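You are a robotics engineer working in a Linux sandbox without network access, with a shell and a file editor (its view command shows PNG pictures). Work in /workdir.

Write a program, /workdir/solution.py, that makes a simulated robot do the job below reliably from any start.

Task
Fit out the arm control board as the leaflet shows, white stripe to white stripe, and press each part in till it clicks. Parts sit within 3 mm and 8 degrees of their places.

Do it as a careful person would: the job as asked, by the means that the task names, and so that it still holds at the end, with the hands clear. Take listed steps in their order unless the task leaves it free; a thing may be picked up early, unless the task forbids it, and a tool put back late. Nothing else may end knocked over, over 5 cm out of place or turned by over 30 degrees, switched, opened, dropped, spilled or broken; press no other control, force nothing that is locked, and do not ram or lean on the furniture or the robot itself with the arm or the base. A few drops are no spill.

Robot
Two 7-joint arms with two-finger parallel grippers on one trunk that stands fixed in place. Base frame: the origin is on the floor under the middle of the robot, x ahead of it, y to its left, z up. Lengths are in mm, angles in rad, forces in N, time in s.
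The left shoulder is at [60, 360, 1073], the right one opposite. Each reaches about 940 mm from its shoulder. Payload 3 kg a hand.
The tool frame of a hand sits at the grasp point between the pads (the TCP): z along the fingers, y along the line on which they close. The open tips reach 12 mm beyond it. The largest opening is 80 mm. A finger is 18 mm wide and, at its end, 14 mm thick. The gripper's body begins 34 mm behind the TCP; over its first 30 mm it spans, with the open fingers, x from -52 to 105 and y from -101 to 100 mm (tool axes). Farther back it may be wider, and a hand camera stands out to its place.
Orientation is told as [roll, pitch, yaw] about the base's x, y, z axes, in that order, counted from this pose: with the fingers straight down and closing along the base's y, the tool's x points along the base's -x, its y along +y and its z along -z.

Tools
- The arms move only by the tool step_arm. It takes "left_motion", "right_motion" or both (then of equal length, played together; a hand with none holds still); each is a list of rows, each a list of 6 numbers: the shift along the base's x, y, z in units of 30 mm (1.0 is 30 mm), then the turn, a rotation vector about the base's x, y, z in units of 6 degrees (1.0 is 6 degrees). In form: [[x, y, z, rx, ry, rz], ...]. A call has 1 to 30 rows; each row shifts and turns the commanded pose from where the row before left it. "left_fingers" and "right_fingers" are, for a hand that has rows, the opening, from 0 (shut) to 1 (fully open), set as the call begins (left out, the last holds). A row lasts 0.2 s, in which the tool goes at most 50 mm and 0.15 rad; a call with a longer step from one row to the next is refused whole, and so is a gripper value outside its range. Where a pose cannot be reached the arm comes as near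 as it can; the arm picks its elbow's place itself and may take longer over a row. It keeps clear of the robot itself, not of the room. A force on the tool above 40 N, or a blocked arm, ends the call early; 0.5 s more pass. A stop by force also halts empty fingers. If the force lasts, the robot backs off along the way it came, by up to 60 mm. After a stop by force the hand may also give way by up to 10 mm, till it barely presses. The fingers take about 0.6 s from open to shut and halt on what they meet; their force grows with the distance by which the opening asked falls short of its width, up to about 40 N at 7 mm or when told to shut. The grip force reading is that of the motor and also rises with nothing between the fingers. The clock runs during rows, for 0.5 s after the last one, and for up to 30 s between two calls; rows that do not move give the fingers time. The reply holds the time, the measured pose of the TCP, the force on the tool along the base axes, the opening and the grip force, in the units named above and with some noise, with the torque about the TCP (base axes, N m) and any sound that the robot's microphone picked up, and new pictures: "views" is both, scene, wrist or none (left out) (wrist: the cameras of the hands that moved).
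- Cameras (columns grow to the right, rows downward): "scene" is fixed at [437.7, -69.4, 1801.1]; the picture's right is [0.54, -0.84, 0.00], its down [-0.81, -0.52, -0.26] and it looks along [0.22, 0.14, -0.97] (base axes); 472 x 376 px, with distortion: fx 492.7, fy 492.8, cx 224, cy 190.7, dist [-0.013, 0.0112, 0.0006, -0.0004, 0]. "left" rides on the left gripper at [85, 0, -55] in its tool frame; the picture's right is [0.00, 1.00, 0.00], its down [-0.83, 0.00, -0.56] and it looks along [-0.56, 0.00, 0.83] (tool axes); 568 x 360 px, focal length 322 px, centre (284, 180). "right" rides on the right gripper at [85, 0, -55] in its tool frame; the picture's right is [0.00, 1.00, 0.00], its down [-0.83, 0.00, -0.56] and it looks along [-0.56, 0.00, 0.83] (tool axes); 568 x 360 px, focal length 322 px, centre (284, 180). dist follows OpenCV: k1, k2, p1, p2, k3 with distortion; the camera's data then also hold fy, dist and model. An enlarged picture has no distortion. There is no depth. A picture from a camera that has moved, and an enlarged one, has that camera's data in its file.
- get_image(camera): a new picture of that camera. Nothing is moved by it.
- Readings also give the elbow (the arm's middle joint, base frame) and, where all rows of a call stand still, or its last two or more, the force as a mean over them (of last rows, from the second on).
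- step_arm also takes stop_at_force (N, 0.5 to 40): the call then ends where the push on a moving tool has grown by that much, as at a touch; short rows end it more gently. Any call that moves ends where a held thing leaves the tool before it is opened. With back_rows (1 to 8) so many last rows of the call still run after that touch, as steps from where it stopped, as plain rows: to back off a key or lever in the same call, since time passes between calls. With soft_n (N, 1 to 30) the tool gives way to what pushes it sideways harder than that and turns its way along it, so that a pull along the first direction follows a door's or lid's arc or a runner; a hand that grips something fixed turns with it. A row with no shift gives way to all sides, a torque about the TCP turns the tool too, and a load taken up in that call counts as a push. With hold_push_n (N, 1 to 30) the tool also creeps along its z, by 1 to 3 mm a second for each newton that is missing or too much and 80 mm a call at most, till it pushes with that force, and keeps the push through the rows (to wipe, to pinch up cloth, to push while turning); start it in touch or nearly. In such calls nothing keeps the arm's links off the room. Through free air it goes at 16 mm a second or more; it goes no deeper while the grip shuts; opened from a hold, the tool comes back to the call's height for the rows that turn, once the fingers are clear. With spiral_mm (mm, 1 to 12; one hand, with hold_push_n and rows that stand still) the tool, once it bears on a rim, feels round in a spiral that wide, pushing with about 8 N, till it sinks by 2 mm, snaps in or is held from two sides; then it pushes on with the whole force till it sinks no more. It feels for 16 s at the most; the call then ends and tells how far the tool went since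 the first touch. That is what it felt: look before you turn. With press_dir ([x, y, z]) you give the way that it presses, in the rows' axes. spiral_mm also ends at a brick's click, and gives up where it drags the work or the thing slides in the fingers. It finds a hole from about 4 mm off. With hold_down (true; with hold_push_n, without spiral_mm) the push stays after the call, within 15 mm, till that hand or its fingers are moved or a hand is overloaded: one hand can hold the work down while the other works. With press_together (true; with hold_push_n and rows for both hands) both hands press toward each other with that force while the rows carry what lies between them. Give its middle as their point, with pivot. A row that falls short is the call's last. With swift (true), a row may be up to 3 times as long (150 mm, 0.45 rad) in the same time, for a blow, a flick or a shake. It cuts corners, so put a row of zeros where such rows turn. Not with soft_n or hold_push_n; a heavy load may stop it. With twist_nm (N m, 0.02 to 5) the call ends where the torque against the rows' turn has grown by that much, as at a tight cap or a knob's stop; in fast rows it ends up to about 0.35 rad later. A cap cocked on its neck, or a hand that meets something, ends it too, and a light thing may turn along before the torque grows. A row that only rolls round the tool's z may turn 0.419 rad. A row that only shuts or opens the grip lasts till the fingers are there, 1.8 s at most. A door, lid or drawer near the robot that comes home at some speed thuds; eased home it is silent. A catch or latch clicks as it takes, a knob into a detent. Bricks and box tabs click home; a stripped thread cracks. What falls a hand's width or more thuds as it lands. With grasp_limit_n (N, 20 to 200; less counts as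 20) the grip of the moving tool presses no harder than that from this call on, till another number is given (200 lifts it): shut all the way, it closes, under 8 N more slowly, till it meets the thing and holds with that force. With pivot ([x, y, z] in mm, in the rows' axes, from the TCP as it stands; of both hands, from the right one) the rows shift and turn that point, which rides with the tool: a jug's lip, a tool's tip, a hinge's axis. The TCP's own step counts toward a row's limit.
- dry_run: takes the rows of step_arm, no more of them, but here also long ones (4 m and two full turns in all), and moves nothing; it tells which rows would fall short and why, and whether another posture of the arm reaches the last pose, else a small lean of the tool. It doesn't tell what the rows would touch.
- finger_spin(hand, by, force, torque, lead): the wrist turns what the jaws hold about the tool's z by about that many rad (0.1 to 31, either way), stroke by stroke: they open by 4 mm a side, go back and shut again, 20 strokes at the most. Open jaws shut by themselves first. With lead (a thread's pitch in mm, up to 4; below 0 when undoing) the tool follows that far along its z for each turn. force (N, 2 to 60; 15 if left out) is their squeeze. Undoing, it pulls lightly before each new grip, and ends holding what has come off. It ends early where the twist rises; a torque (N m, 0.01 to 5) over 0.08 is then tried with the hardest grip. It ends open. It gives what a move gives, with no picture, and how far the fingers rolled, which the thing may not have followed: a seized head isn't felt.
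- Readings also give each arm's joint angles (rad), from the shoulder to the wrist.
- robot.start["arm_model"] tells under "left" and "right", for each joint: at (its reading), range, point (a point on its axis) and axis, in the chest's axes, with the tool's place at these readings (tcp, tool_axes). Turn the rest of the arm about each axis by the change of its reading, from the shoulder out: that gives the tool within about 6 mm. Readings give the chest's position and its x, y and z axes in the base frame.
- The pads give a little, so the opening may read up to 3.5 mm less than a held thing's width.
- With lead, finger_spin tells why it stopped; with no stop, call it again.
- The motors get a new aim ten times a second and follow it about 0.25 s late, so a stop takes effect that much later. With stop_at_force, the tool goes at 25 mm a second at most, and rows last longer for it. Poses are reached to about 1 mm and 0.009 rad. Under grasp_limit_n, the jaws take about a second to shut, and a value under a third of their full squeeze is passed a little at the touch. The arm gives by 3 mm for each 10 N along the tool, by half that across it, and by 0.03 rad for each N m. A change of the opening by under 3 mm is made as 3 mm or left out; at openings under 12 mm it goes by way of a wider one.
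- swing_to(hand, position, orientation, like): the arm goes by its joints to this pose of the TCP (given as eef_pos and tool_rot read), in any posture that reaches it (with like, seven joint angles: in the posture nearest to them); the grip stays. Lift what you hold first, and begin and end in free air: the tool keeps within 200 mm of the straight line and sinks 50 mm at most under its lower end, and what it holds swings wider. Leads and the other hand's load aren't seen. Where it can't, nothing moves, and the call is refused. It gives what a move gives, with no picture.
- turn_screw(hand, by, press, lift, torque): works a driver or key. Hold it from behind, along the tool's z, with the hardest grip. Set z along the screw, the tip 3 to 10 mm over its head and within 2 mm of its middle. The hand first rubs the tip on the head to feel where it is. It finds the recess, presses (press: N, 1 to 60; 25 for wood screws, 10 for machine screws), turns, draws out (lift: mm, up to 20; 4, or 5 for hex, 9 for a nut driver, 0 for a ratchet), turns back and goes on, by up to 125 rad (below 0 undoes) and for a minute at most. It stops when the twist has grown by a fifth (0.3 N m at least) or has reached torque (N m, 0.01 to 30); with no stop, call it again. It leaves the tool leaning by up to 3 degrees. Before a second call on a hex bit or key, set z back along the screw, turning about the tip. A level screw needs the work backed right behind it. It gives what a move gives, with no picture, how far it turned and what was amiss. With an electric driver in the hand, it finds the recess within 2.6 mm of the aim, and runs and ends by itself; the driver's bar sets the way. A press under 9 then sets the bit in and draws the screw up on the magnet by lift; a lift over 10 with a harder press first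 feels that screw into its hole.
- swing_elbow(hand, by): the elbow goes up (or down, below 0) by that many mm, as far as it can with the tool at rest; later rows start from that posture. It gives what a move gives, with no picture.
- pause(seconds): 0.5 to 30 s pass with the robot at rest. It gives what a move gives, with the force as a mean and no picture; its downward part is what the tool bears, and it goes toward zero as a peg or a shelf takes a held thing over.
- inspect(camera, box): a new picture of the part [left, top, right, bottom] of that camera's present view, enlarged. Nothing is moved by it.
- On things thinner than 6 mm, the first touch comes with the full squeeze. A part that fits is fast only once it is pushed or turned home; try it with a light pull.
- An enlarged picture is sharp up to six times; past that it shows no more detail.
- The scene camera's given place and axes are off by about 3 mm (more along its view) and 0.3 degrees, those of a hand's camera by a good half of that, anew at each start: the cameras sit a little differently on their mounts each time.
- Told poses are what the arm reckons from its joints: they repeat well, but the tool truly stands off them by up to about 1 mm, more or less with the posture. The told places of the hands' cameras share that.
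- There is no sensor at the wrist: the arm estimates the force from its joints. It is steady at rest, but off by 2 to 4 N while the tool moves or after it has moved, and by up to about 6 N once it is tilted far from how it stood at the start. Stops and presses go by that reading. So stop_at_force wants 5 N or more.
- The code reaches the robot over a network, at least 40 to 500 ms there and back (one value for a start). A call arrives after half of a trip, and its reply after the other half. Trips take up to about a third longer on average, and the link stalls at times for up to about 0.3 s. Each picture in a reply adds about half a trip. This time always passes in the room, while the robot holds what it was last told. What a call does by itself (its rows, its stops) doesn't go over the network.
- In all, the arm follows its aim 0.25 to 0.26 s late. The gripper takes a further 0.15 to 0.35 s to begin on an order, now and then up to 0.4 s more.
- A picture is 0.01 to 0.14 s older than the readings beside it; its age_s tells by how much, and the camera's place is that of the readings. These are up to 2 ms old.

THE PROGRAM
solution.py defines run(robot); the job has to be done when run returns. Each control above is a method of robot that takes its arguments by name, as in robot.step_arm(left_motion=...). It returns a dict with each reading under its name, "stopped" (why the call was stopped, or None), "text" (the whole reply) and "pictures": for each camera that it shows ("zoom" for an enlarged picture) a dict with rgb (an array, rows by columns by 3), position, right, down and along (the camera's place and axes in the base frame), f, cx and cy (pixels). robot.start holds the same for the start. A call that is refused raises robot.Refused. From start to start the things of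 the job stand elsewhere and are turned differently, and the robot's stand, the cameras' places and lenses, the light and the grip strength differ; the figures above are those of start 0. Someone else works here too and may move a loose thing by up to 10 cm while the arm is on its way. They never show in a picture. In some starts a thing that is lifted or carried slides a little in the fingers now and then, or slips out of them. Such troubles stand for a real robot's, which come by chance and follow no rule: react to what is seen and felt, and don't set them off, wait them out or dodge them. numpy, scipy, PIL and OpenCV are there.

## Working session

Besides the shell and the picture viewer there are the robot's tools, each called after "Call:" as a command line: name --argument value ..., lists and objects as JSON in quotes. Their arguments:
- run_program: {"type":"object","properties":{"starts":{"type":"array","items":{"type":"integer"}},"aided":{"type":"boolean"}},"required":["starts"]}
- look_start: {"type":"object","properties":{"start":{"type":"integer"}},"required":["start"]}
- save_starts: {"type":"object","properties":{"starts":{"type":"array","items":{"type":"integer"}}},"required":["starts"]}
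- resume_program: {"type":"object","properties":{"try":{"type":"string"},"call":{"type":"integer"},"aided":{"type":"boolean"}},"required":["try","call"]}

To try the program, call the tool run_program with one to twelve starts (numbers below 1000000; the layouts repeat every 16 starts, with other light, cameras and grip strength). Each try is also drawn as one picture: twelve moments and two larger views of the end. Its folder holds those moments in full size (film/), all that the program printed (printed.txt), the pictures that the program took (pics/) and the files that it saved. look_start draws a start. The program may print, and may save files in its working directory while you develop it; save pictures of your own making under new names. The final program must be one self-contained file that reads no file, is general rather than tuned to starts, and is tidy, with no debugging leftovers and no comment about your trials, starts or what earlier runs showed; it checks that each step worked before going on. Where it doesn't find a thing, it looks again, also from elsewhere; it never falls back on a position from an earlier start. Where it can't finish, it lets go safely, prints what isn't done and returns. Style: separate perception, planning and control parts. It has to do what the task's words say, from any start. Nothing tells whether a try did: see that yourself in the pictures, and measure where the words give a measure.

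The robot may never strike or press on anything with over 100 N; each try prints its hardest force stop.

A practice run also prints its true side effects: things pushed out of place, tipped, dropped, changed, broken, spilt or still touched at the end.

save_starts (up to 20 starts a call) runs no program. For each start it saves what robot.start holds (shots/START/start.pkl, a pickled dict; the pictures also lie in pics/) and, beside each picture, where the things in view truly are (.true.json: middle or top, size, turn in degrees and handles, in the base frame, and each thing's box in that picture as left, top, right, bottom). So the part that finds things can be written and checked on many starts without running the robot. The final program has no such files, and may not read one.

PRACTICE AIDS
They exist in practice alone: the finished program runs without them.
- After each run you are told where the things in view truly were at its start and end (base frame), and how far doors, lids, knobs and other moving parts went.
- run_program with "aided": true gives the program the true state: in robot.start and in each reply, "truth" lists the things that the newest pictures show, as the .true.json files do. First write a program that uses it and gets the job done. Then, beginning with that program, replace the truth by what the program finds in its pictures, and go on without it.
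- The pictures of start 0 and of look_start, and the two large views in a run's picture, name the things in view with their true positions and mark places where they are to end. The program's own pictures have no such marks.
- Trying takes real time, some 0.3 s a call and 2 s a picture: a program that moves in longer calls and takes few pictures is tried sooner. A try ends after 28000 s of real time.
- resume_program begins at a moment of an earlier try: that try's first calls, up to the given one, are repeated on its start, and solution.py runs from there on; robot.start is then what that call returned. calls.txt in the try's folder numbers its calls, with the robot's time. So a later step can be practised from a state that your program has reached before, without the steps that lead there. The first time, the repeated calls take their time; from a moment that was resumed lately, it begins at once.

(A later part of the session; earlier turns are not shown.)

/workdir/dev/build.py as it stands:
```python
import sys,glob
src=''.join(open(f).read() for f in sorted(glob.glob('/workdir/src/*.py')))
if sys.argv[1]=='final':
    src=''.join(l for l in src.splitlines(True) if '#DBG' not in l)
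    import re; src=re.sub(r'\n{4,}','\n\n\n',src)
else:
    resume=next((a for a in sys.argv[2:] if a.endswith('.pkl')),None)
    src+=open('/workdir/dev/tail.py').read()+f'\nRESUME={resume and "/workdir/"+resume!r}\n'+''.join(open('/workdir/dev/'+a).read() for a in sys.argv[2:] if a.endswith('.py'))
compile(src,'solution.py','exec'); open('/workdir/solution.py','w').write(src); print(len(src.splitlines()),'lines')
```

Call:
resume_program --try "037_start57" --call 1437 --aided true

```text
start 57: the program ran to its end; ended at 2939 s after 80 calls; force stops 0; side effects: none; picture: runs/038_start57/film.png
truly, at the start (base frame, mm): stepper driver middle [674.0, -19.0, 758.0], turned 10.0 degrees; motor plug middle [701.0, 40.0, 747.0], turned 163.0 degrees; stepper driver middle [643.0, 54.0, 758.0], turned 22.0 degrees; motor plug middle [737.0, 102.0, 746.0], turned 61.0 degrees; stepper driver middle [409.0, 47.0, 750.0], turned 121.0 degrees; motor plug middle [380.0, 148.0, 747.0], turned -28.0 degrees; stepper driver middle [381.0, 206.0, 750.0], turned -60.0 degrees; motor plug middle [404.0, -3.0, 747.0], turned -100.0 degrees; arming plug middle [388.0, -240.0, 747.0], turned 138.0 degrees; blade fuse middle [406.0, -294.0, 744.0], turned -27.0 degrees; blade fuse middle [623.0, -193.0, 749.0], turned 101.0 degrees; plug-in relay middle [568.0, -344.0, 750.0], turned 36.0 degrees; plug-in relay middle [430.0, -176.0, 750.0], turned -15.0 degrees; processor module middle [366.0, -131.0, 750.0], turned -52.0 degrees; network module middle [478.0, -362.0, 750.0], turned 10.0 degrees; cooling fan middle [488.0, -72.0, 760.0], turned -103.0 degrees
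truly, at the end (base frame, mm): stepper driver middle [609.0, -27.0, 774.0], turned -90.0 degrees; motor plug middle [649.0, -106.0, 773.0], turned -90.0 degrees; stepper driver middle [609.0, -107.0, 774.0], turned -90.0 degrees; motor plug middle [649.0, -66.0, 773.0], turned -90.0 degrees; stepper driver middle [609.0, -67.0, 774.0], turned -90.0 degrees; motor plug middle [649.0, 13.0, 773.0], turned -90.0 degrees; stepper driver middle [609.0, 13.0, 774.0], turned -91.0 degrees; motor plug middle [649.0, -26.0, 773.0], turned -90.0 degrees; arming plug middle [388.0, -240.0, 747.0], turned 138.0 degrees; blade fuse middle [615.0, -149.0, 772.0], turned -90.0 degrees; blade fuse middle [583.0, -149.0, 772.0], turned 90.0 degrees; plug-in relay middle [551.0, -117.0, 773.0], turned 90.0 degrees; plug-in relay middle [551.0, -77.0, 774.0], turned 90.0 degrees; processor module middle [555.0, 13.0, 770.0], turned -90.0 degrees; network module middle [551.0, -32.0, 770.0], turned -91.0 degrees; cooling fan middle [488.0, -72.0, 760.0], turned -103.0 degrees
```

```bash
cd /workdir && python dev/build.py final && python dev/lint.py; cp solution.py tmp/final_v6.py; rm -rf tmp/src_backup6; cp -r src tmp/src_backup6; grep -n "DBG\|say(\|show(\|checkpoint" solution.py | head; wc -l solution.py
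```

```text
2467 lines
unused def run
undefined x top
undefined leg top
undefined limits top
undefined y top
undefined kind top
[]
2467 solution.py
```

Call:
run_program --starts '[88,89,90,91,92,93,94,95]'

```text
start 88: the program ran to its end; ended at 2666 s after 1329 calls; force stops 0; side effects: none; picture: runs/039_start88/film.png
truly, at the start (base frame, mm): stepper driver middle [655.0, 100.0, 750.0], turned 69.0 degrees; motor plug middle [424.0, 117.0, 747.0], turned 179.0 degrees; stepper driver middle [373.0, 120.0, 750.0], turned -11.0 degrees; motor plug middle [576.0, 260.0, 747.0], turned -137.0 degrees; stepper driver middle [466.0, -135.0, 758.0], turned -116.0 degrees; motor plug middle [478.0, 280.0, 747.0], turned -23.0 degrees; stepper driver middle [385.0, -116.0, 750.0], turned 17.0 degrees; motor plug middle [347.0, 13.0, 747.0], turned 38.0 degrees; arming plug middle [387.0, -295.0, 747.0], turned 8.0 degrees; blade fuse middle [676.0, -24.0, 744.0], turned 123.0 degrees; blade fuse middle [465.0, 72.0, 752.0], turned 10.0 degrees; plug-in relay middle [644.0, 14.0, 750.0], turned 177.0 degrees; plug-in relay middle [379.0, 74.0, 750.0], turned 28.0 degrees; processor module middle [682.0, -292.0, 750.0], turned -65.0 degrees; network module middle [660.0, -48.0, 750.0], turned 9.0 degrees; cooling fan middle [455.0, -60.0, 766.0], turned 101.0 degrees
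truly, at the end (base frame, mm): stepper driver middle [559.0, -57.0, 774.0], turned -90.0 degrees; motor plug middle [599.0, 24.0, 773.0], turned -90.0 degrees; motor plug middle [599.0, -17.0, 773.0], turned -90.0 degrees; motor plug middle [599.0, 64.0, 773.0], turned -90.0 degrees; stepper driver middle [559.0, 63.0, 774.0], turned -90.0 degrees; motor plug middle [599.0, -57.0, 773.0], turned -90.0 degrees; arming plug middle [599.0, -99.0, 778.0], turned -90.0 degrees; blade fuse middle [565.0, -98.0, 772.0], turned 90.0 degrees; blade fuse middle [533.0, -98.0, 772.0], turned 90.0 degrees; plug-in relay middle [501.0, -67.0, 774.0], turned -90.0 degrees; plug-in relay middle [501.0, -27.0, 774.0], turned 90.0 degrees; processor module middle [505.0, 63.0, 771.0], turned -90.0 degrees; network module middle [501.0, 18.0, 771.0], turned -90.0 degrees; cooling fan middle [559.0, 3.0, 783.0], turned 90.0 degrees; lower carrier middle [556.0, -695.0, 801.0], turned -90.0 degrees; rover chassis middle [538.0, 705.0, 793.0], turned -90.0 degrees
motor plug at (54, 78) on the board: the arm was stopped on its way
motor plug at (54, 78) on the board: the motor plug slipped from the fingers
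relay at (-44, -52) on the board: the other hand did not close on the part
relay at (-44, -52) on the board: the other hand did not close on the part

start 89: the program ran to its end; ended at 2934 s after 1770 calls; force stops 0; side effects: arm driver on the floor; picture: runs/039_start89/film.png
truly, at the start (base frame, mm): stepper driver middle [674.0, -19.0, 758.0], turned 10.0 degrees; motor plug middle [701.0, 40.0, 747.0], turned 163.0 degrees; stepper driver middle [643.0, 53.0, 758.0], turned 22.0 degrees; motor plug middle [737.0, 102.0, 746.0], turned 61.0 degrees; stepper driver middle [409.0, 46.0, 750.0], turned 121.0 degrees; motor plug middle [380.0, 148.0, 747.0], turned -28.0 degrees; stepper driver middle [381.0, 206.0, 750.0], turned -60.0 degrees; motor plug middle [404.0, -4.0, 747.0], turned -100.0 degrees; arming plug middle [388.0, -240.0, 747.0], turned 138.0 degrees; blade fuse middle [406.0, -294.0, 744.0], turned -27.0 degrees; blade fuse middle [623.0, -193.0, 749.0], turned 101.0 degrees; plug-in relay middle [568.0, -344.0, 750.0], turned 36.0 degrees; plug-in relay middle [430.0, -177.0, 750.0], turned -15.0 degrees; processor module middle [366.0, -131.0, 750.0], turned -52.0 degrees; network module middle [478.0, -362.0, 750.0], turned 10.0 degrees; cooling fan middle [488.0, -72.0, 760.0], turned -103.0 degrees
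truly, at the end (base frame, mm): stepper driver middle [609.0, 13.0, 774.0], turned -91.0 degrees; motor plug middle [649.0, -107.0, 773.0], turned -90.0 degrees; stepper driver middle [609.0, -27.0, 774.0], turned -90.0 degrees; motor plug middle [649.0, -27.0, 773.0], turned -90.0 degrees; stepper driver middle [609.0, -67.0, 774.0], turned -90.0 degrees; motor plug middle [649.0, 13.0, 773.0], turned -90.0 degrees; stepper driver middle [210.0, 123.0, 8.0], turned -150.0 degrees; motor plug middle [649.0, -67.0, 773.0], turned -90.0 degrees; arming plug middle [388.0, -240.0, 747.0], turned 138.0 degrees; blade fuse middle [406.0, -294.0, 744.0], turned -27.0 degrees; blade fuse middle [623.0, -193.0, 749.0], turned 101.0 degrees; plug-in relay middle [568.0, -344.0, 750.0], turned 36.0 degrees; plug-in relay middle [430.0, -177.0, 750.0], turned -15.0 degrees; processor module middle [366.0, -131.0, 750.0], turned -52.0 degrees; network module middle [478.0, -362.0, 750.0], turned 10.0 degrees; cooling fan middle [479.0, 139.0, 771.0], turned -150.0 degrees
purple stepper driver at (14, 78) on the board: the arm was stopped on its way
purple stepper driver at (14, 78) on the board: the purple stepper driver slipped from the fingers
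purple stepper driver at (14, 38) on the board: the fingers did not close on the part
purple stepper driver at (14, -42) on the board: no such part could be found and grasped
purple stepper driver at (14, -42) on the board: no such part could be found and grasped
Not done: purple stepper driver at (14, -42) on the board
Not done: processor module at (-40, 78) on the board
Not done: network module at (-44, 33) on the board
Not done: relay at (-44, -12) on the board
Not done: relay at (-44, -52) on the board
Not done: 10 A fuse at (20, -84) on the board
Not done: 15 A fuse at (-12, -84) on the board
Not done: fan at (14, 18) on the board
Not done: arming plug at (54, -84) on the board

start 90: the program ran to its end; ended at 1678 s after 1052 calls; force stops 0; side effects: none; picture: runs/039_start90/film.png
truly, at the start (base frame, mm): stepper driver middle [623.0, 364.0, 750.0], turned -154.0 degrees; motor plug middle [360.0, 236.0, 747.0], turned 130.0 degrees; stepper driver middle [445.0, 131.0, 753.0], turned -168.0 degrees; motor plug middle [451.0, 385.0, 747.0], turned 154.0 degrees; stepper driver middle [658.0, 160.0, 750.0], turned 33.0 degrees; motor plug middle [357.0, 351.0, 747.0], turned 65.0 degrees; stepper driver middle [314.0, 278.0, 750.0], turned -141.0 degrees; motor plug middle [568.0, 382.0, 747.0], turned 50.0 degrees; arming plug middle [521.0, -41.0, 754.0], turned 140.0 degrees; blade fuse middle [417.0, -22.0, 744.0], turned 176.0 degrees; blade fuse middle [662.0, 36.0, 744.0], turned 159.0 degrees; plug-in relay middle [425.0, 24.0, 750.0], turned -51.0 degrees; plug-in relay middle [650.0, 90.0, 750.0], turned 81.0 degrees; processor module middle [324.0, -102.0, 750.0], turned -49.0 degrees; network module middle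 [322.0, 61.0, 750.0], turned 14.0 degrees; cooling fan middle [377.0, 148.0, 763.0], turned 11.0 degrees
truly, at the end (base frame, mm): stepper driver middle [559.0, 43.0, 774.0], turned -90.0 degrees; motor plug middle [599.0, 83.0, 773.0], turned -90.0 degrees; stepper driver middle [559.0, 163.0, 774.0], turned -90.0 degrees; motor plug middle [599.0, 123.0, 773.0], turned -90.0 degrees; stepper driver middle [559.0, 83.0, 774.0], turned -90.0 degrees; motor plug middle [599.0, 43.0, 773.0], turned -90.0 degrees; stepper driver middle [559.0, 123.0, 774.0], turned -90.0 degrees; motor plug middle [599.0, 163.0, 773.0], turned -90.0 degrees; arming plug middle [599.0, 1.0, 778.0], turned -90.0 degrees; blade fuse middle [565.0, 1.0, 772.0], turned 90.0 degrees; blade fuse middle [533.0, 1.0, 772.0], turned 90.0 degrees; plug-in relay middle [501.0, 33.0, 773.0], turned 89.0 degrees; plug-in relay middle [501.0, 73.0, 773.0], turned 90.0 degrees; processor module middle [505.0, 163.0, 770.0], turned -90.0 degrees; network module middle [501.0, 118.0, 771.0], turned -90.0 degrees; cooling fan middle [559.0, 103.0, 783.0], turned -90.0 degrees
purple stepper driver at (14, 38) on the board: the arm was stopped on its way
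purple stepper driver at (14, 38) on the board: the purple stepper driver slipped from the fingers

start 91: the program ran to its end; ended at 1759 s after 1072 calls; force stops 0; side effects: none; picture: runs/039_start91/film.png
truly, at the start (base frame, mm): stepper driver middle [806.0, 231.0, 750.0], turned -28.0 degrees; motor plug middle [805.0, -112.0, 747.0], turned -165.0 degrees; stepper driver middle [677.0, 225.0, 750.0], turned 86.0 degrees; motor plug middle [487.0, 162.0, 747.0], turned 175.0 degrees; stepper driver middle [594.0, -78.0, 752.0], turned 174.0 degrees; motor plug middle [631.0, 231.0, 747.0], turned 115.0 degrees; stepper driver middle [568.0, -157.0, 750.0], turned -118.0 degrees; motor plug middle [485.0, 65.0, 747.0], turned 85.0 degrees; arming plug middle [794.0, -183.0, 750.0], turned 123.0 degrees; blade fuse middle [470.0, -7.0, 744.0], turned 3.0 degrees; blade fuse middle [796.0, -343.0, 744.0], turned 48.0 degrees; plug-in relay middle [815.0, 5.0, 750.0], turned -47.0 degrees; plug-in relay middle [630.0, -374.0, 749.0], turned -88.0 degrees; processor module middle [563.0, -345.0, 754.0], turned 42.0 degrees; network module middle [684.0, -372.0, 749.0], turned 59.0 degrees; cooling fan middle [550.0, 35.0, 763.0], turned -93.0 degrees
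truly, at the end (base frame, mm): stepper driver middle [709.0, -107.0, 774.0], turned -90.0 degrees; motor plug middle [749.0, -107.0, 773.0], turned -90.0 degrees; motor plug middle [749.0, -67.0, 773.0], turned -90.0 degrees; motor plug middle [749.0, -27.0, 773.0], turned -90.0 degrees; motor plug middle [749.0, 14.0, 773.0], turned -90.0 degrees; arming plug middle [749.0, -149.0, 778.0], turned -90.0 degrees; blade fuse middle [715.0, -148.0, 772.0], turned 90.0 degrees; blade fuse middle [683.0, -148.0, 772.0], turned 90.0 degrees; plug-in relay middle [651.0, -117.0, 774.0], turned -91.0 degrees; plug-in relay middle [651.0, -77.0, 773.0], turned 90.0 degrees; processor module middle [655.0, 13.0, 771.0], turned -90.0 degrees; network module middle [651.0, -32.0, 771.0], turned -90.0 degrees; cooling fan middle [709.0, -47.0, 783.0], turned -90.0 degrees; hub washer middle [510.0, -675.0, 755.0], turned -90.0 degrees; drive motor middle [534.0, 725.0, 753.0], turned 172.0 degrees; blue roller middle [590.0, -698.0, 759.0], turned 0.0 degrees

start 92: the program ran to its end; ended at 1832 s after 1013 calls; force stops 0; side effects: none; picture: runs/039_start92/film.png
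truly, at the start (base frame, mm): stepper driver middle [510.0, 65.0, 758.0], turned 29.0 degrees; motor plug middle [645.0, 309.0, 747.0], turned -141.0 degrees; stepper driver middle [412.0, 146.0, 750.0], turned 180.0 degrees; motor plug middle [722.0, 189.0, 747.0], turned 164.0 degrees; stepper driver middle [455.0, 125.0, 750.0], turned 115.0 degrees; motor plug middle [401.0, 214.0, 747.0], turned 12.0 degrees; stepper driver middle [459.0, -74.0, 750.0], turned -57.0 degrees; motor plug middle [709.0, 316.0, 747.0], turned 166.0 degrees; arming plug middle [649.0, -241.0, 747.0], turned -74.0 degrees; blade fuse middle [531.0, -254.0, 744.0], turned 96.0 degrees; blade fuse middle [385.0, -68.0, 744.0], turned -103.0 degrees; plug-in relay middle [717.0, -188.0, 754.0], turned 128.0 degrees; plug-in relay middle [700.0, -251.0, 750.0], turned -88.0 degrees; processor module middle [494.0, -10.0, 753.0], turned -131.0 degrees; network module middle [402.0, 33.0, 753.0], turned 145.0 degrees; cooling fan middle [647.0, -94.0, 763.0], turned 11.0 degrees
truly, at the end (base frame, mm): stepper driver middle [609.0, -7.0, 774.0], turned -90.0 degrees; motor plug middle [649.0, 33.0, 773.0], turned -90.0 degrees; stepper driver middle [609.0, 113.0, 774.0], turned -90.0 degrees; motor plug middle [649.0, -6.0, 773.0], turned -90.0 degrees; motor plug middle [649.0, 74.0, 773.0], turned -90.0 degrees; motor plug middle [649.0, 113.0, 773.0], turned -90.0 degrees; arming plug middle [649.0, -49.0, 778.0], turned -90.0 degrees; blade fuse middle [615.0, -49.0, 772.0], turned 90.0 degrees; blade fuse middle [583.0, -48.0, 772.0], turned 90.0 degrees; plug-in relay middle [551.0, -17.0, 774.0], turned 90.0 degrees; plug-in relay middle [551.0, 23.0, 774.0], turned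 90.0 degrees; processor module middle [555.0, 113.0, 771.0], turned -90.0 degrees; network module middle [551.0, 68.0, 770.0], turned -90.0 degrees; cooling fan middle [609.0, 53.0, 783.0], turned -90.0 degrees; rover chassis middle [588.0, 755.0, 793.0], turned -90.0 degrees; lower carrier middle [606.0, -645.0, 801.0], turned -90.0 degrees

start 93: the program ran to its end; ended at 1657 s after 1006 calls; force stops 0; side effects: none; picture: runs/039_start93/film.png
truly, at the start (base frame, mm): stepper driver middle [797.0, 106.0, 750.0], turned -80.0 degrees; motor plug middle [506.0, 191.0, 747.0], turned 44.0 degrees; stepper driver middle [696.0, 166.0, 754.0], turned 124.0 degrees; motor plug middle [549.0, 131.0, 747.0], turned 136.0 degrees; stepper driver middle [668.0, -94.0, 754.0], turned -93.0 degrees; motor plug middle [471.0, 202.0, 747.0], turned -95.0 degrees; stepper driver middle [501.0, 303.0, 750.0], turned 116.0 degrees; motor plug middle [638.0, 337.0, 747.0], turned -72.0 degrees; arming plug middle [830.0, -218.0, 747.0], turned 25.0 degrees; blade fuse middle [546.0, -82.0, 744.0], turned -30.0 degrees; blade fuse middle [608.0, -37.0, 752.0], turned 64.0 degrees; plug-in relay middle [624.0, -235.0, 754.0], turned 0.0 degrees; plug-in relay middle [502.0, 75.0, 750.0], turned -168.0 degrees; processor module middle [802.0, -25.0, 750.0], turned 90.0 degrees; network module middle [810.0, -77.0, 750.0], turned 146.0 degrees; cooling fan middle [520.0, -13.0, 757.0], turned 131.0 degrees
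truly, at the end (base frame, mm): stepper driver middle [709.0, 73.0, 774.0], turned -90.0 degrees; motor plug middle [749.0, 33.0, 773.0], turned -90.0 degrees; stepper driver middle [709.0, -7.0, 774.0], turned -90.0 degrees; motor plug middle [749.0, 113.0, 773.0], turned -90.0 degrees; motor plug middle [749.0, 73.0, 773.0], turned -90.0 degrees; stepper driver middle [709.0, 113.0, 774.0], turned -90.0 degrees; motor plug middle [749.0, -7.0, 773.0], turned -90.0 degrees; arming plug middle [749.0, -49.0, 778.0], turned -90.0 degrees; blade fuse middle [715.0, -49.0, 772.0], turned 90.0 degrees; blade fuse middle [683.0, -49.0, 772.0], turned 90.0 degrees; plug-in relay middle [651.0, 23.0, 774.0], turned 90.0 degrees; plug-in relay middle [651.0, -17.0, 774.0], turned 90.0 degrees; processor module middle [655.0, 113.0, 771.0], turned -90.0 degrees; network module middle [651.0, 68.0, 771.0], turned -91.0 degrees; cooling fan middle [709.0, 53.0, 783.0], turned -90.0 degrees; orange roller middle [590.0, -692.0, 759.0], turned 0.0 degrees

start 94: the program ran to its end; ended at 2031 s after 1143 calls; force stops 0; side effects: none; picture: runs/039_start94/film.png
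truly, at the start (base frame, mm): stepper driver middle [694.0, -49.0, 750.0], turned 151.0 degrees; motor plug middle [699.0, -175.0, 747.0], turned 37.0 degrees; stepper driver middle [356.0, 105.0, 748.0], turned 146.0 degrees; motor plug middle [443.0, 178.0, 747.0], turned 73.0 degrees; stepper driver middle [717.0, 50.0, 750.0], turned -104.0 degrees; motor plug middle [627.0, 169.0, 747.0], turned 82.0 degrees; stepper driver middle [481.0, -63.0, 750.0], turned 91.0 degrees; motor plug middle [381.0, -175.0, 747.0], turned 140.0 degrees; arming plug middle [552.0, -245.0, 751.0], turned -14.0 degrees; blade fuse middle [443.0, -227.0, 744.0], turned 141.0 degrees; blade fuse middle [704.0, -411.0, 744.0], turned 164.0 degrees; plug-in relay middle [557.0, 15.0, 755.0], turned 177.0 degrees; plug-in relay middle [425.0, -18.0, 750.0], turned 165.0 degrees; processor module middle [658.0, -419.0, 750.0], turned 3.0 degrees; network module middle [477.0, -19.0, 750.0], turned -13.0 degrees; cooling fan middle [479.0, -205.0, 762.0], turned -123.0 degrees
truly, at the end (base frame, mm): stepper driver middle [609.0, -157.0, 774.0], turned -90.0 degrees; motor plug middle [649.0, -117.0, 773.0], turned -90.0 degrees; stepper driver middle [609.0, -37.0, 774.0], turned -90.0 degrees; motor plug middle [649.0, -37.0, 773.0], turned -90.0 degrees; stepper driver middle [609.0, -117.0, 774.0], turned -90.0 degrees; motor plug middle [649.0, -157.0, 773.0], turned -90.0 degrees; stepper driver middle [609.0, -77.0, 774.0], turned -90.0 degrees; motor plug middle [649.0, -76.0, 773.0], turned -90.0 degrees; arming plug middle [649.0, -198.0, 778.0], turned -90.0 degrees; blade fuse middle [615.0, -199.0, 772.0], turned 90.0 degrees; blade fuse middle [583.0, -199.0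, 772.0], turned 90.0 degrees; plug-in relay middle [551.0, -167.0, 773.0], turned 90.0 degrees; plug-in relay middle [551.0, -127.0, 773.0], turned 90.0 degrees; processor module middle [555.0, -37.0, 770.0], turned -90.0 degrees; network module middle [551.0, -82.0, 771.0], turned -90.0 degrees; cooling fan middle [609.0, -97.0, 783.0], turned -90.0 degrees
motor plug at (54, -2) on the board: the arm was stopped on its way
motor plug at (54, -2) on the board: the motor plug slipped from the fingers
purple stepper driver at (14, -42) on the board: the purple stepper driver slipped from the fingers

start 95: the program ran to its end; ended at 1884 s after 1123 calls; force stops 2, the hardest at 40 N; side effects: none; picture: runs/039_start95/film.png
truly, at the start (base frame, mm): stepper driver middle [457.0, 266.0, 750.0], turned -41.0 degrees; motor plug middle [523.0, 98.0, 747.0], turned 162.0 degrees; stepper driver middle [550.0, -37.0, 753.0], turned 180.0 degrees; motor plug middle [579.0, 113.0, 753.0], turned -134.0 degrees; stepper driver middle [526.0, -112.0, 750.0], turned -91.0 degrees; motor plug middle [457.0, 172.0, 747.0], turned -8.0 degrees; stepper driver middle [602.0, 273.0, 750.0], turned 35.0 degrees; motor plug middle [451.0, 23.0, 747.0], turned 96.0 degrees; arming plug middle [687.0, -312.0, 747.0], turned 47.0 degrees; blade fuse middle [502.0, 56.0, 744.0], turned 119.0 degrees; blade fuse middle [622.0, -142.0, 749.0], turned 166.0 degrees; plug-in relay middle [567.0, -287.0, 754.0], turned 27.0 degrees; plug-in relay middle [743.0, -127.0, 753.0], turned -13.0 degrees; processor module middle [461.0, 73.0, 750.0], turned -135.0 degrees; network module middle [428.0, -35.0, 750.0], turned -134.0 degrees; cooling fan middle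 [440.0, -189.0, 757.0], turned -66.0 degrees
truly, at the end (base frame, mm): motor plug middle [699.0, -57.0, 773.0], turned -90.0 degrees; stepper driver middle [659.0, -57.0, 774.0], turned -90.0 degrees; arming plug middle [699.0, -99.0, 778.0], turned -90.0 degrees; blade fuse middle [665.0, -99.0, 772.0], turned 90.0 degrees; blade fuse middle [633.0, -99.0, 772.0], turned 90.0 degrees; plug-in relay middle [601.0, -27.0, 774.0], turned 89.0 degrees; plug-in relay middle [601.0, -67.0, 774.0], turned 90.0 degrees; processor module middle [605.0, 63.0, 771.0], turned -90.0 degrees; network module middle [601.0, 18.0, 770.0], turned -90.0 degrees; orange roller middle [540.0, -742.0, 759.0], turned 0.0 degrees; blue roller middle [540.0, -648.0, 759.0], turned 0.0 degrees; battery pack middle [475.0, 705.0, 751.0], turned -87.0 degrees; drive motor middle [484.0, 635.0, 753.0], turned 8.0 degrees; orange roller middle [540.0, -786.0, 759.0], turned 0.0 degrees; drive motor middle [484.0, 775.0, 753.0], turned 172.0 degrees; lower carrier middle [656.0, -695.0, 801.0], turned -90.0 degrees
```

```bash
cd /workdir; cat src/50_route.py src/60_arm.py; grep -n "TABLE_LIMITS\|MAT_LIMITS" src/25_kit.py; ls runs/039_start89 runs/039_start89/pics | head -20; head -5 runs/039_start89/calls.txt
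```

```text
# ======================================================================================
# Planning
# ======================================================================================

ROW_SHIFT, ROW_TURN, MOST_ROWS = 42.0, 7.5, 30


def limb(start, end, half_width, overhang):
    """Boxes along rows of segments."""
    along = unit(end - start)
    side = unit(np.cross(along, (0.13, 0.21, 1.0)))
    half = np.full(start.shape, float(half_width))
    half[:, 0] = np.linalg.norm(end - start, axis=1) / 2 + overhang
    return Boxes((start + end) / 2, np.stack([along, side, np.cross(along, side)], -1), half)[:, None]


def arm_boxes(arm, tools, joints, hand):
    """For rows of tool poses: the given boxes of the hand, then the wrist and the forearm."""
    points = arm.chain.forward(joints)[1]
    groups = [hand.placed(tools), limb(points[:, 5], backed(tools, 205)[:, :3, 3], 48, 45),
              limb(points[:, 3], points[:, 5], 52, 0)]
    return Boxes(*(np.concatenate([getattr(g, name) for g in groups], 1) for name in ("centre", "axes", "half")))


def line(start, goal, shift=ROW_SHIFT):
    """Rows of poses on the straight way to a goal."""
    distance, angle = difference(start, goal)
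    count = max(1, int(np.ceil(max(distance / shift, angle / ROW_TURN))))
    return blend(start, goal, np.arange(1, count + 1) / count)


def sweep(chain, corners, joints):
    """Rows of poses along a chain of points; on its longest leg the tool turns as its joints do."""
    start, goal = corners[0], corners[-1]
    rows, turning = [], len(corners) // 2 - 1
    for index, (a, b) in enumerate(zip(corners, corners[1:])):
        if index != turning:
            rotation = (start if index < turning else goal)[:3, :3]
            rows.append(line(pose(a[:3, 3], rotation), pose(b[:3, 3], rotation)))
            continue
        shares = np.linspace(0, 1, 25)
        tools = chain.forward(joints[0] + shares[:, None] * (joints[1] - joints[0]))[0]
        tools = tools @ blend(inverse(tools[0]) @ start, inverse(tools[-1]) @ goal, shares)
        turns = np.linalg.norm(rotvec(np.swapaxes(tools[1:, :3, :3], 1, 2) @ tools[:-1, :3, :3]), axis=1)
        cost = np.maximum(np.degrees(turns) / ROW_TURN, np.linalg.norm(b[:3, 3] - a[:3, 3]) / 24 / ROW_SHIFT) + 1e-6
        marks = np.r_[0, np.cumsum(cost)]
        at = np.interp(np.linspace(0, marks[-1], int(marks[-1]) + 2)[1:], marks, shares)
        rotations = Slerp(shares, Rotation.from_matrix(tools[:, :3, :3]))(at).as_matrix()
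        rows.append(pose(a[:3, 3] + at[:, None] * (b[:3, 3] - a[:3, 3]), rotations))
    return np.concatenate(rows)


def plan_routes(arm, goal, obstacles, margin=15.0):
    """Yields ways that take an arm to a goal clear of the obstacles, best first, each as rows of poses."""
    solved, room = arm.chain.solve(goal[None])
    if room[0] < 0:
        return
    start, joints = arm.aim, (arm.joints, solved[0])
    ways = [[start, goal]]
    for height in (850, 900, 970, 1050):
        lifted = [shifted(end, UP * max(height - end[2, 3], 0)) for end in (start, goal)]
        ways.append([start, *lifted, goal])
    for pull in ((-80, 0, 40), (0, 100 * arm.sign, 40), (-120, 160 * arm.sign, 100)):
        ways.append([start, shifted(start, pull), shifted(goal, pull), goal])
    ways.append([start, backed(start, 70), backed(goal, 70), goal])
    tight = []
    for corners in ways:
        rows = sweep(arm.chain, corners, joints)
        steps = np.concatenate([start[None], rows])
        probes = np.concatenate([steps[:1]] + [blend(a, b, (1 / 3, 2 / 3, 1)) for a, b in zip(steps, rows)])
        postures, room = arm.chain.solve(steps)
        if room[1:].min() < 0:
            continue
        postures = postures[(np.arange(len(probes)) + 1) // 3]
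        clear = gaps(arm_boxes(arm, probes, postures, arm.boxes), obstacles, margin)
        travelled = np.r_[0, np.cumsum(np.linalg.norm(np.diff(probes[:, :3, 3], axis=0), axis=1))][:, None]
        needed = np.minimum(clear[0] - 1.5 + 0.1 * travelled, clear[-1] - 1.5 + 0.1 * (travelled[-1] - travelled))
        lack = (np.minimum(needed, margin - 1) - clear).max()
        if lack <= 0:
            yield rows
        elif clear[1:-1].min() > min(3, clear[0].min(), clear[-1].min()):
            tight.append((lack, rows))
    yield from (rows for _, rows in sorted(tight, key=lambda way: way[0]))


def directions(azimuths, elevations):
    """Unit vectors for all pairs of these angles, in degrees."""
    azimuth, elevation = np.radians(np.array(list(itertools.product(azimuths, elevations)))).T
    level = np.cos(elevation)
    return np.column_stack([level * np.cos(azimuth), level * np.sin(azimuth), np.sin(elevation)])


def effort(arm, joints, room):
    """Cost of a posture: its way from the present one, and its nearness to the joints' limits."""
    return 0.12 * np.abs(joints - arm.joints).sum(1) + 3 * (0.35 - room).clip(0)


def plan_viewpoints(arm, target, sides, distance, obstacles, merits=0.0):
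    """Tool poses, best first, at which the camera looks at a target from one of these sides."""
    level = unit(np.cross(sides, (0.999, 0.01, 0.04)))
    cameras = pose(target + distance * sides, np.stack([level, np.cross(-sides, level), -sides], -1))
    rolls = pose(rotation=turn("z", np.arange(0, 360, 30)))
    tools = (cameras[:, None] @ rolls @ inverse(arm.mount)).reshape(-1, 4, 4)
    merits = np.repeat(np.broadcast_to(merits, len(sides)), len(rolls))
    free = gaps(arm.boxes.placed(tools), obstacles, 20).min(1) > 18
    tools, merits = tools[free], merits[free]
    if not len(tools):
        return tools
    joints, room = arm.chain.solve(tools)
    good = (room > 0.1) & (gaps(arm_boxes(arm, tools, joints, arm.boxes[:1]), obstacles, 20).min(1) > 18)
    return tools[good][np.argsort((effort(arm, joints, room) - merits)[good])]


# ======================================================================================
# Control
# ======================================================================================

class Trouble(Exception):
    """A step did not work out."""


class DeadEnd(Trouble):
    """A step that it is no use to try again as things lie."""


def camera_pose(picture):
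    axes = np.array([picture["right"], picture["down"], picture["along"]]).T
    return pose(picture["position"], Rotation.from_matrix(axes).as_matrix())


class Arm:
    """One arm with its gripper and camera."""

    def __init__(self, robot, side, bench):
        self.robot, self.side, self.bench, self.sign = robot, side, bench, 1 if side == "left" else -1
        self.reading = robot.start
        chest = pose(robot.start["chest position"], np.array(robot.start["chest axes"]).T)
        self.chain = Chain(robot.start["arm_model"][side], chest)
        self.aim = self.tool
        self.rest = pose((520, 700 * self.sign, 1010), DOWNWARD)
        self.lens = robot.start["pictures"][side]
        self.mount = self.told_mount = inverse(self.tool) @ camera_pose(self.lens)
        self.gains = np.ones(3, np.float32)
        self.held = None
        self.other = None
        self.clicked = False

    @property
    def tool(self):
        rotation = Rotation.from_euler("xyz", self.reading[self.side + "_tool_rot"]).as_matrix()
        return pose(self.reading[self.side + "_eef_pos"], rotation @ DOWNWARD)

    @property
    def joints(self):
        return np.array(self.reading[self.side + "_joint angles"])

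    @property
    def opening(self):
        return self.reading[self.side + "_gripper_width"]

    @property
    def force(self):
        return np.array(self.reading[self.side + "_contact_force"])

    @property
    def boxes(self):
        """The hand with what it holds, in the tool frame."""
        return Boxes.join([hand_boxes(self.opening)] + ([self.held.boxes] if self.held else []))

    @property
    def body(self):
        """The hand as it hides things; pads that hold something are taken a little nearer together."""
        return hand_shape(round(self.opening - (1.4 if self.held else 0))), self.tool

    def obstacles(self):
        other = self.other
        other_arm = arm_boxes(other, other.tool[None], other.joints[None], other.boxes)[0]
        return Boxes.join([self.bench.obstacles(), other_arm])

    def command(self, control, **options):
        try:
            self.reading = self.other.reading = control(**options)
        except self.robot.Refused as refusal:
            raise Trouble(f"a move was refused: {refusal}") from None
        self.clicked |= any(line.startswith("heard") and ("snap" in line or "click" in line)
                            for line in self.reading["text"].splitlines())

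    def motion(self, poses):
        """The rows of a call that lead from the present aim through these poses."""
        steps = np.concatenate([self.aim[None], poses])
        turns = np.degrees(rotvec(steps[1:, :3, :3] @ np.swapaxes(steps[:-1, :3, :3], 1, 2)))
        return {self.side + "_motion": np.hstack([np.diff(steps[:, :3, 3], axis=0) / 30, turns / 6]).tolist()}

    def can_follow(self, poses):
        """Whether the robot expects to get through rows of poses without meeting itself or a joint's limit."""
        every = int(np.ceil(len(poses) / MOST_ROWS))
        with suppress(self.robot.Refused):
            return "fall short" not in self.robot.dry_run(**self.motion(poses[::-every][::-1]))["text"]
        return False

    def play(self, poses, opening=None, rest=0, **options):
        """Moves through rows of poses; tells whether all of them ran."""
        poses = np.concatenate([poses, np.repeat(poses[-1:], rest, 0)])
        if opening is not None:
            options[self.side + "_fingers"] = float(np.clip(opening / WIDEST, 0, 1))
        for first in range(0, len(poses), MOST_ROWS):
            rows = poses[first:first + MOST_ROWS]
            self.command(self.robot.step_arm, **self.motion(rows), **options)
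            distance, angle = difference(self.tool, rows[-1])
            astray = distance > 15 + np.linalg.norm(self.force) or angle > 4
            if astray or self.reading["stopped"] or "out of reach" in self.reading["text"]:
                say('short', self.side, distance, angle, self.joints, self.tool[:3, 3])  #DBG
                self.aim = self.tool
                return False
            self.aim = rows[-1]
        return True

    def move(self, goal, shift=ROW_SHIFT, **options):
        return self.play(line(self.aim, goal, shift), **options)

    def settle(self, goal, tolerance=0.5, tries=4):
        """Steers the measured pose onto a goal in free air."""
        for _ in range(tries):
            tool = self.tool
            distance, angle = difference(tool, goal)
            if distance < tolerance and angle < 0.6:
                break
            gain = 1.0 if distance > 1.5 else 0.7
            spin = from_rotvec(rotvec(goal[:3, :3] @ tool[:3, :3].T) * (1.0 if angle > 0.6 else 0.3))
            if not self.move(pose(self.aim[:3, 3] + gain * (goal - tool)[:3, 3], spin @ self.aim[:3, :3]), 15, rest=1):
                raise Trouble("the hand was stopped")

    def drive(self, goal, avoid=()):
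        """Goes to a pose by a free way; tells whether it got there."""
        for _ in range(2):
            if difference(self.tool, self.aim)[0] > 1.3:
                self.aim = self.tool
            routes = plan_routes(self, goal, Boxes.join([self.obstacles(), *avoid]))
            rows = next(filter(self.can_follow, routes), None)
            if rows is None:
                say('no route', self.side, self.tool[:3, 3], goal[:3, 3], self.joints)  #DBG
                return False
            if self.play(rows, rest=1):
                return True
            if self.reading["stopped"]:
                raise Trouble("the arm was stopped on its way")
        return False

    def travel(self, goal, avoid=()):
        """Goes to a pose, by way of the rest pose if the arm's posture bars the direct ways."""
        if self.drive(goal, avoid):
            return True
        if difference(self.tool, self.rest)[0] < 10 or self.chain.solve(goal[None])[1][0] < 0:
            return False
        self.park()
        return self.drive(goal, avoid)

    def park(self):
        """Takes the hand up and out to its own side, with the arm in its usual posture."""
        if difference(self.tool, self.rest)[0] > 10 and not self.drive(self.rest):
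            self.move(backed(self.aim, 30), 10, stop_at_force=12)
            x, _, z = self.aim[:3, 3]
            self.move(shifted(self.aim, UP * max(1060 - z, 0)), 10, stop_at_force=12)
            self.move(shifted(self.aim, (min(560 - x, 0), 0, 0)), 10, stop_at_force=12)
        usual = self.chain.solve(self.rest[None])[0][0]
        if np.abs(self.joints - usual).max() > 0.6:
            say('swing', self.side, self.joints, self.tool[:3, 3])  #DBG
            with suppress(Trouble):
                self.command(self.robot.swing_to, hand=self.side, position=self.rest[:3, 3].tolist(),
                             orientation=[0, 0, 0], like=usual.tolist())
            self.aim = self.tool
            say('swung', self.joints, self.tool[:3, 3])  #DBG

    def face(self, target, sides, distance, merits=0.0, avoid=()):
        """Brings the camera to look at a target from one of these sides; tells whether it could."""
        tools = plan_viewpoints(self, target, sides, distance, Boxes.join([self.obstacles(), *avoid]), merits)
        return any(self.travel(tool, avoid) for tool in tools[:5])

    def open(self, opening):
        opening = min(max(opening, LEAST_OPENING), WIDEST)
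        if abs(opening - self.opening) > 0.7:
            self.play(self.aim[None], opening, rest=1)

    def shut(self, **options):
        self.play(self.aim[None], 0, rest=1, **options)

    def approach(self, goal, force=8.0):
        """Goes straight to a goal, slowly at the end, till a touch; gives the distance that was left."""
        tool = self.tool
        goal_aim = pose((goal + self.aim - tool)[:3, 3], goal[:3, :3] @ tool[:3, :3].T @ self.aim[:3, :3])
        distance = difference(self.aim, goal_aim)[0]
        near = blend(self.aim, goal_aim, [max(1 - 8 / max(distance, 1), 0)])[0]
        self.play(np.concatenate([line(self.aim, near, 4.5), line(near, goal_aim, 1.0)]), rest=1, stop_at_force=force)
        return difference(self.tool, goal)[0]

    def picture(self, target=None, span=None):
        """A view, enlarged so that its height takes in the span around a target."""
        if target is None:
            picture = self.robot.get_image(camera=self.side)["pictures"][self.side]
        else:
            local = apply(inverse(self.tool @ self.mount), target)
            size = np.array(self.lens["rgb"].shape[1::-1])
            half = size / 2 * np.clip(span * self.lens["f"] / local[2] / size[1], 1 / 6, 1)
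            centre = np.array([self.lens["cx"], self.lens["cy"]]) + self.lens["f"] * local[:2] / local[2]
            centre = np.clip(centre, half, size - half)
            box = [int(round(edge)) for edge in (*(centre - half), *(centre + half))]
            picture = self.robot.inspect(camera=self.side, box=box)["pictures"]["zoom"]
        camera = camera_pose(picture) @ inverse(self.told_mount) @ self.mount
        screens = [self.body, self.other.body] + self.bench.screens()
        return View(picture, camera, self.gains, screens, self.bench.ground())

    def calibrate(self):
        """Finds how the camera truly sits on the hand, from the open fingers; tells whether it could."""
        views = [self.picture(apply(self.tool, (0, y, 0)), 36) for y in pair(45)]
        for view in views:
            view.camera, view.screens = inverse(self.tool) @ view.camera, []
        fitted = fit(finger_shape(80), np.eye(4), views, (7, 3, 1.2, 0.6), (2, 2, 3, 0.15, 0.15, 0.15), slack=0.02)
        say('calibrate', self.side, fitted.pose[:3, 3], fitted.support)  #DBG
        if fitted.support > 0.45:
            self.mount = inverse(fitted.pose) @ self.mount
        return fitted.support > 0.45
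129:MAT_LIMITS = (-230, 135, -300, 300, TABLE_TOP - 30, MAT_TOP)
130:TABLE_LIMITS = (-250, 450, -900, 900, TABLE_TOP - 120, TABLE_TOP)
131:SURFACES = Boxes.from_limits([TABLE_LIMITS, MAT_LIMITS, PLATE_LIMITS, CIRCUIT_LIMITS, *FOAM_PADS])
164:GROUND = Shape([slab(MAT, MAT_LIMITS), slab(TABLE, TABLE_LIMITS), STUD], spacing=100)
runs/039_start89:
calls.txt
film
film.png
pics
printed.txt
solution.py

runs/039_start89/pics:
000_left.json
000_left.png
000_right.json
000_right.png
000_scene.json
000_scene.png
006_right.json
006_right.png
007_zoom.json
007_zoom.png
008_zoom.json
1 0.3 s dry_run
2 3.8 s step_arm
3 4.3 s dry_run
4 7.5 s step_arm
5 8.0 s get_image
```

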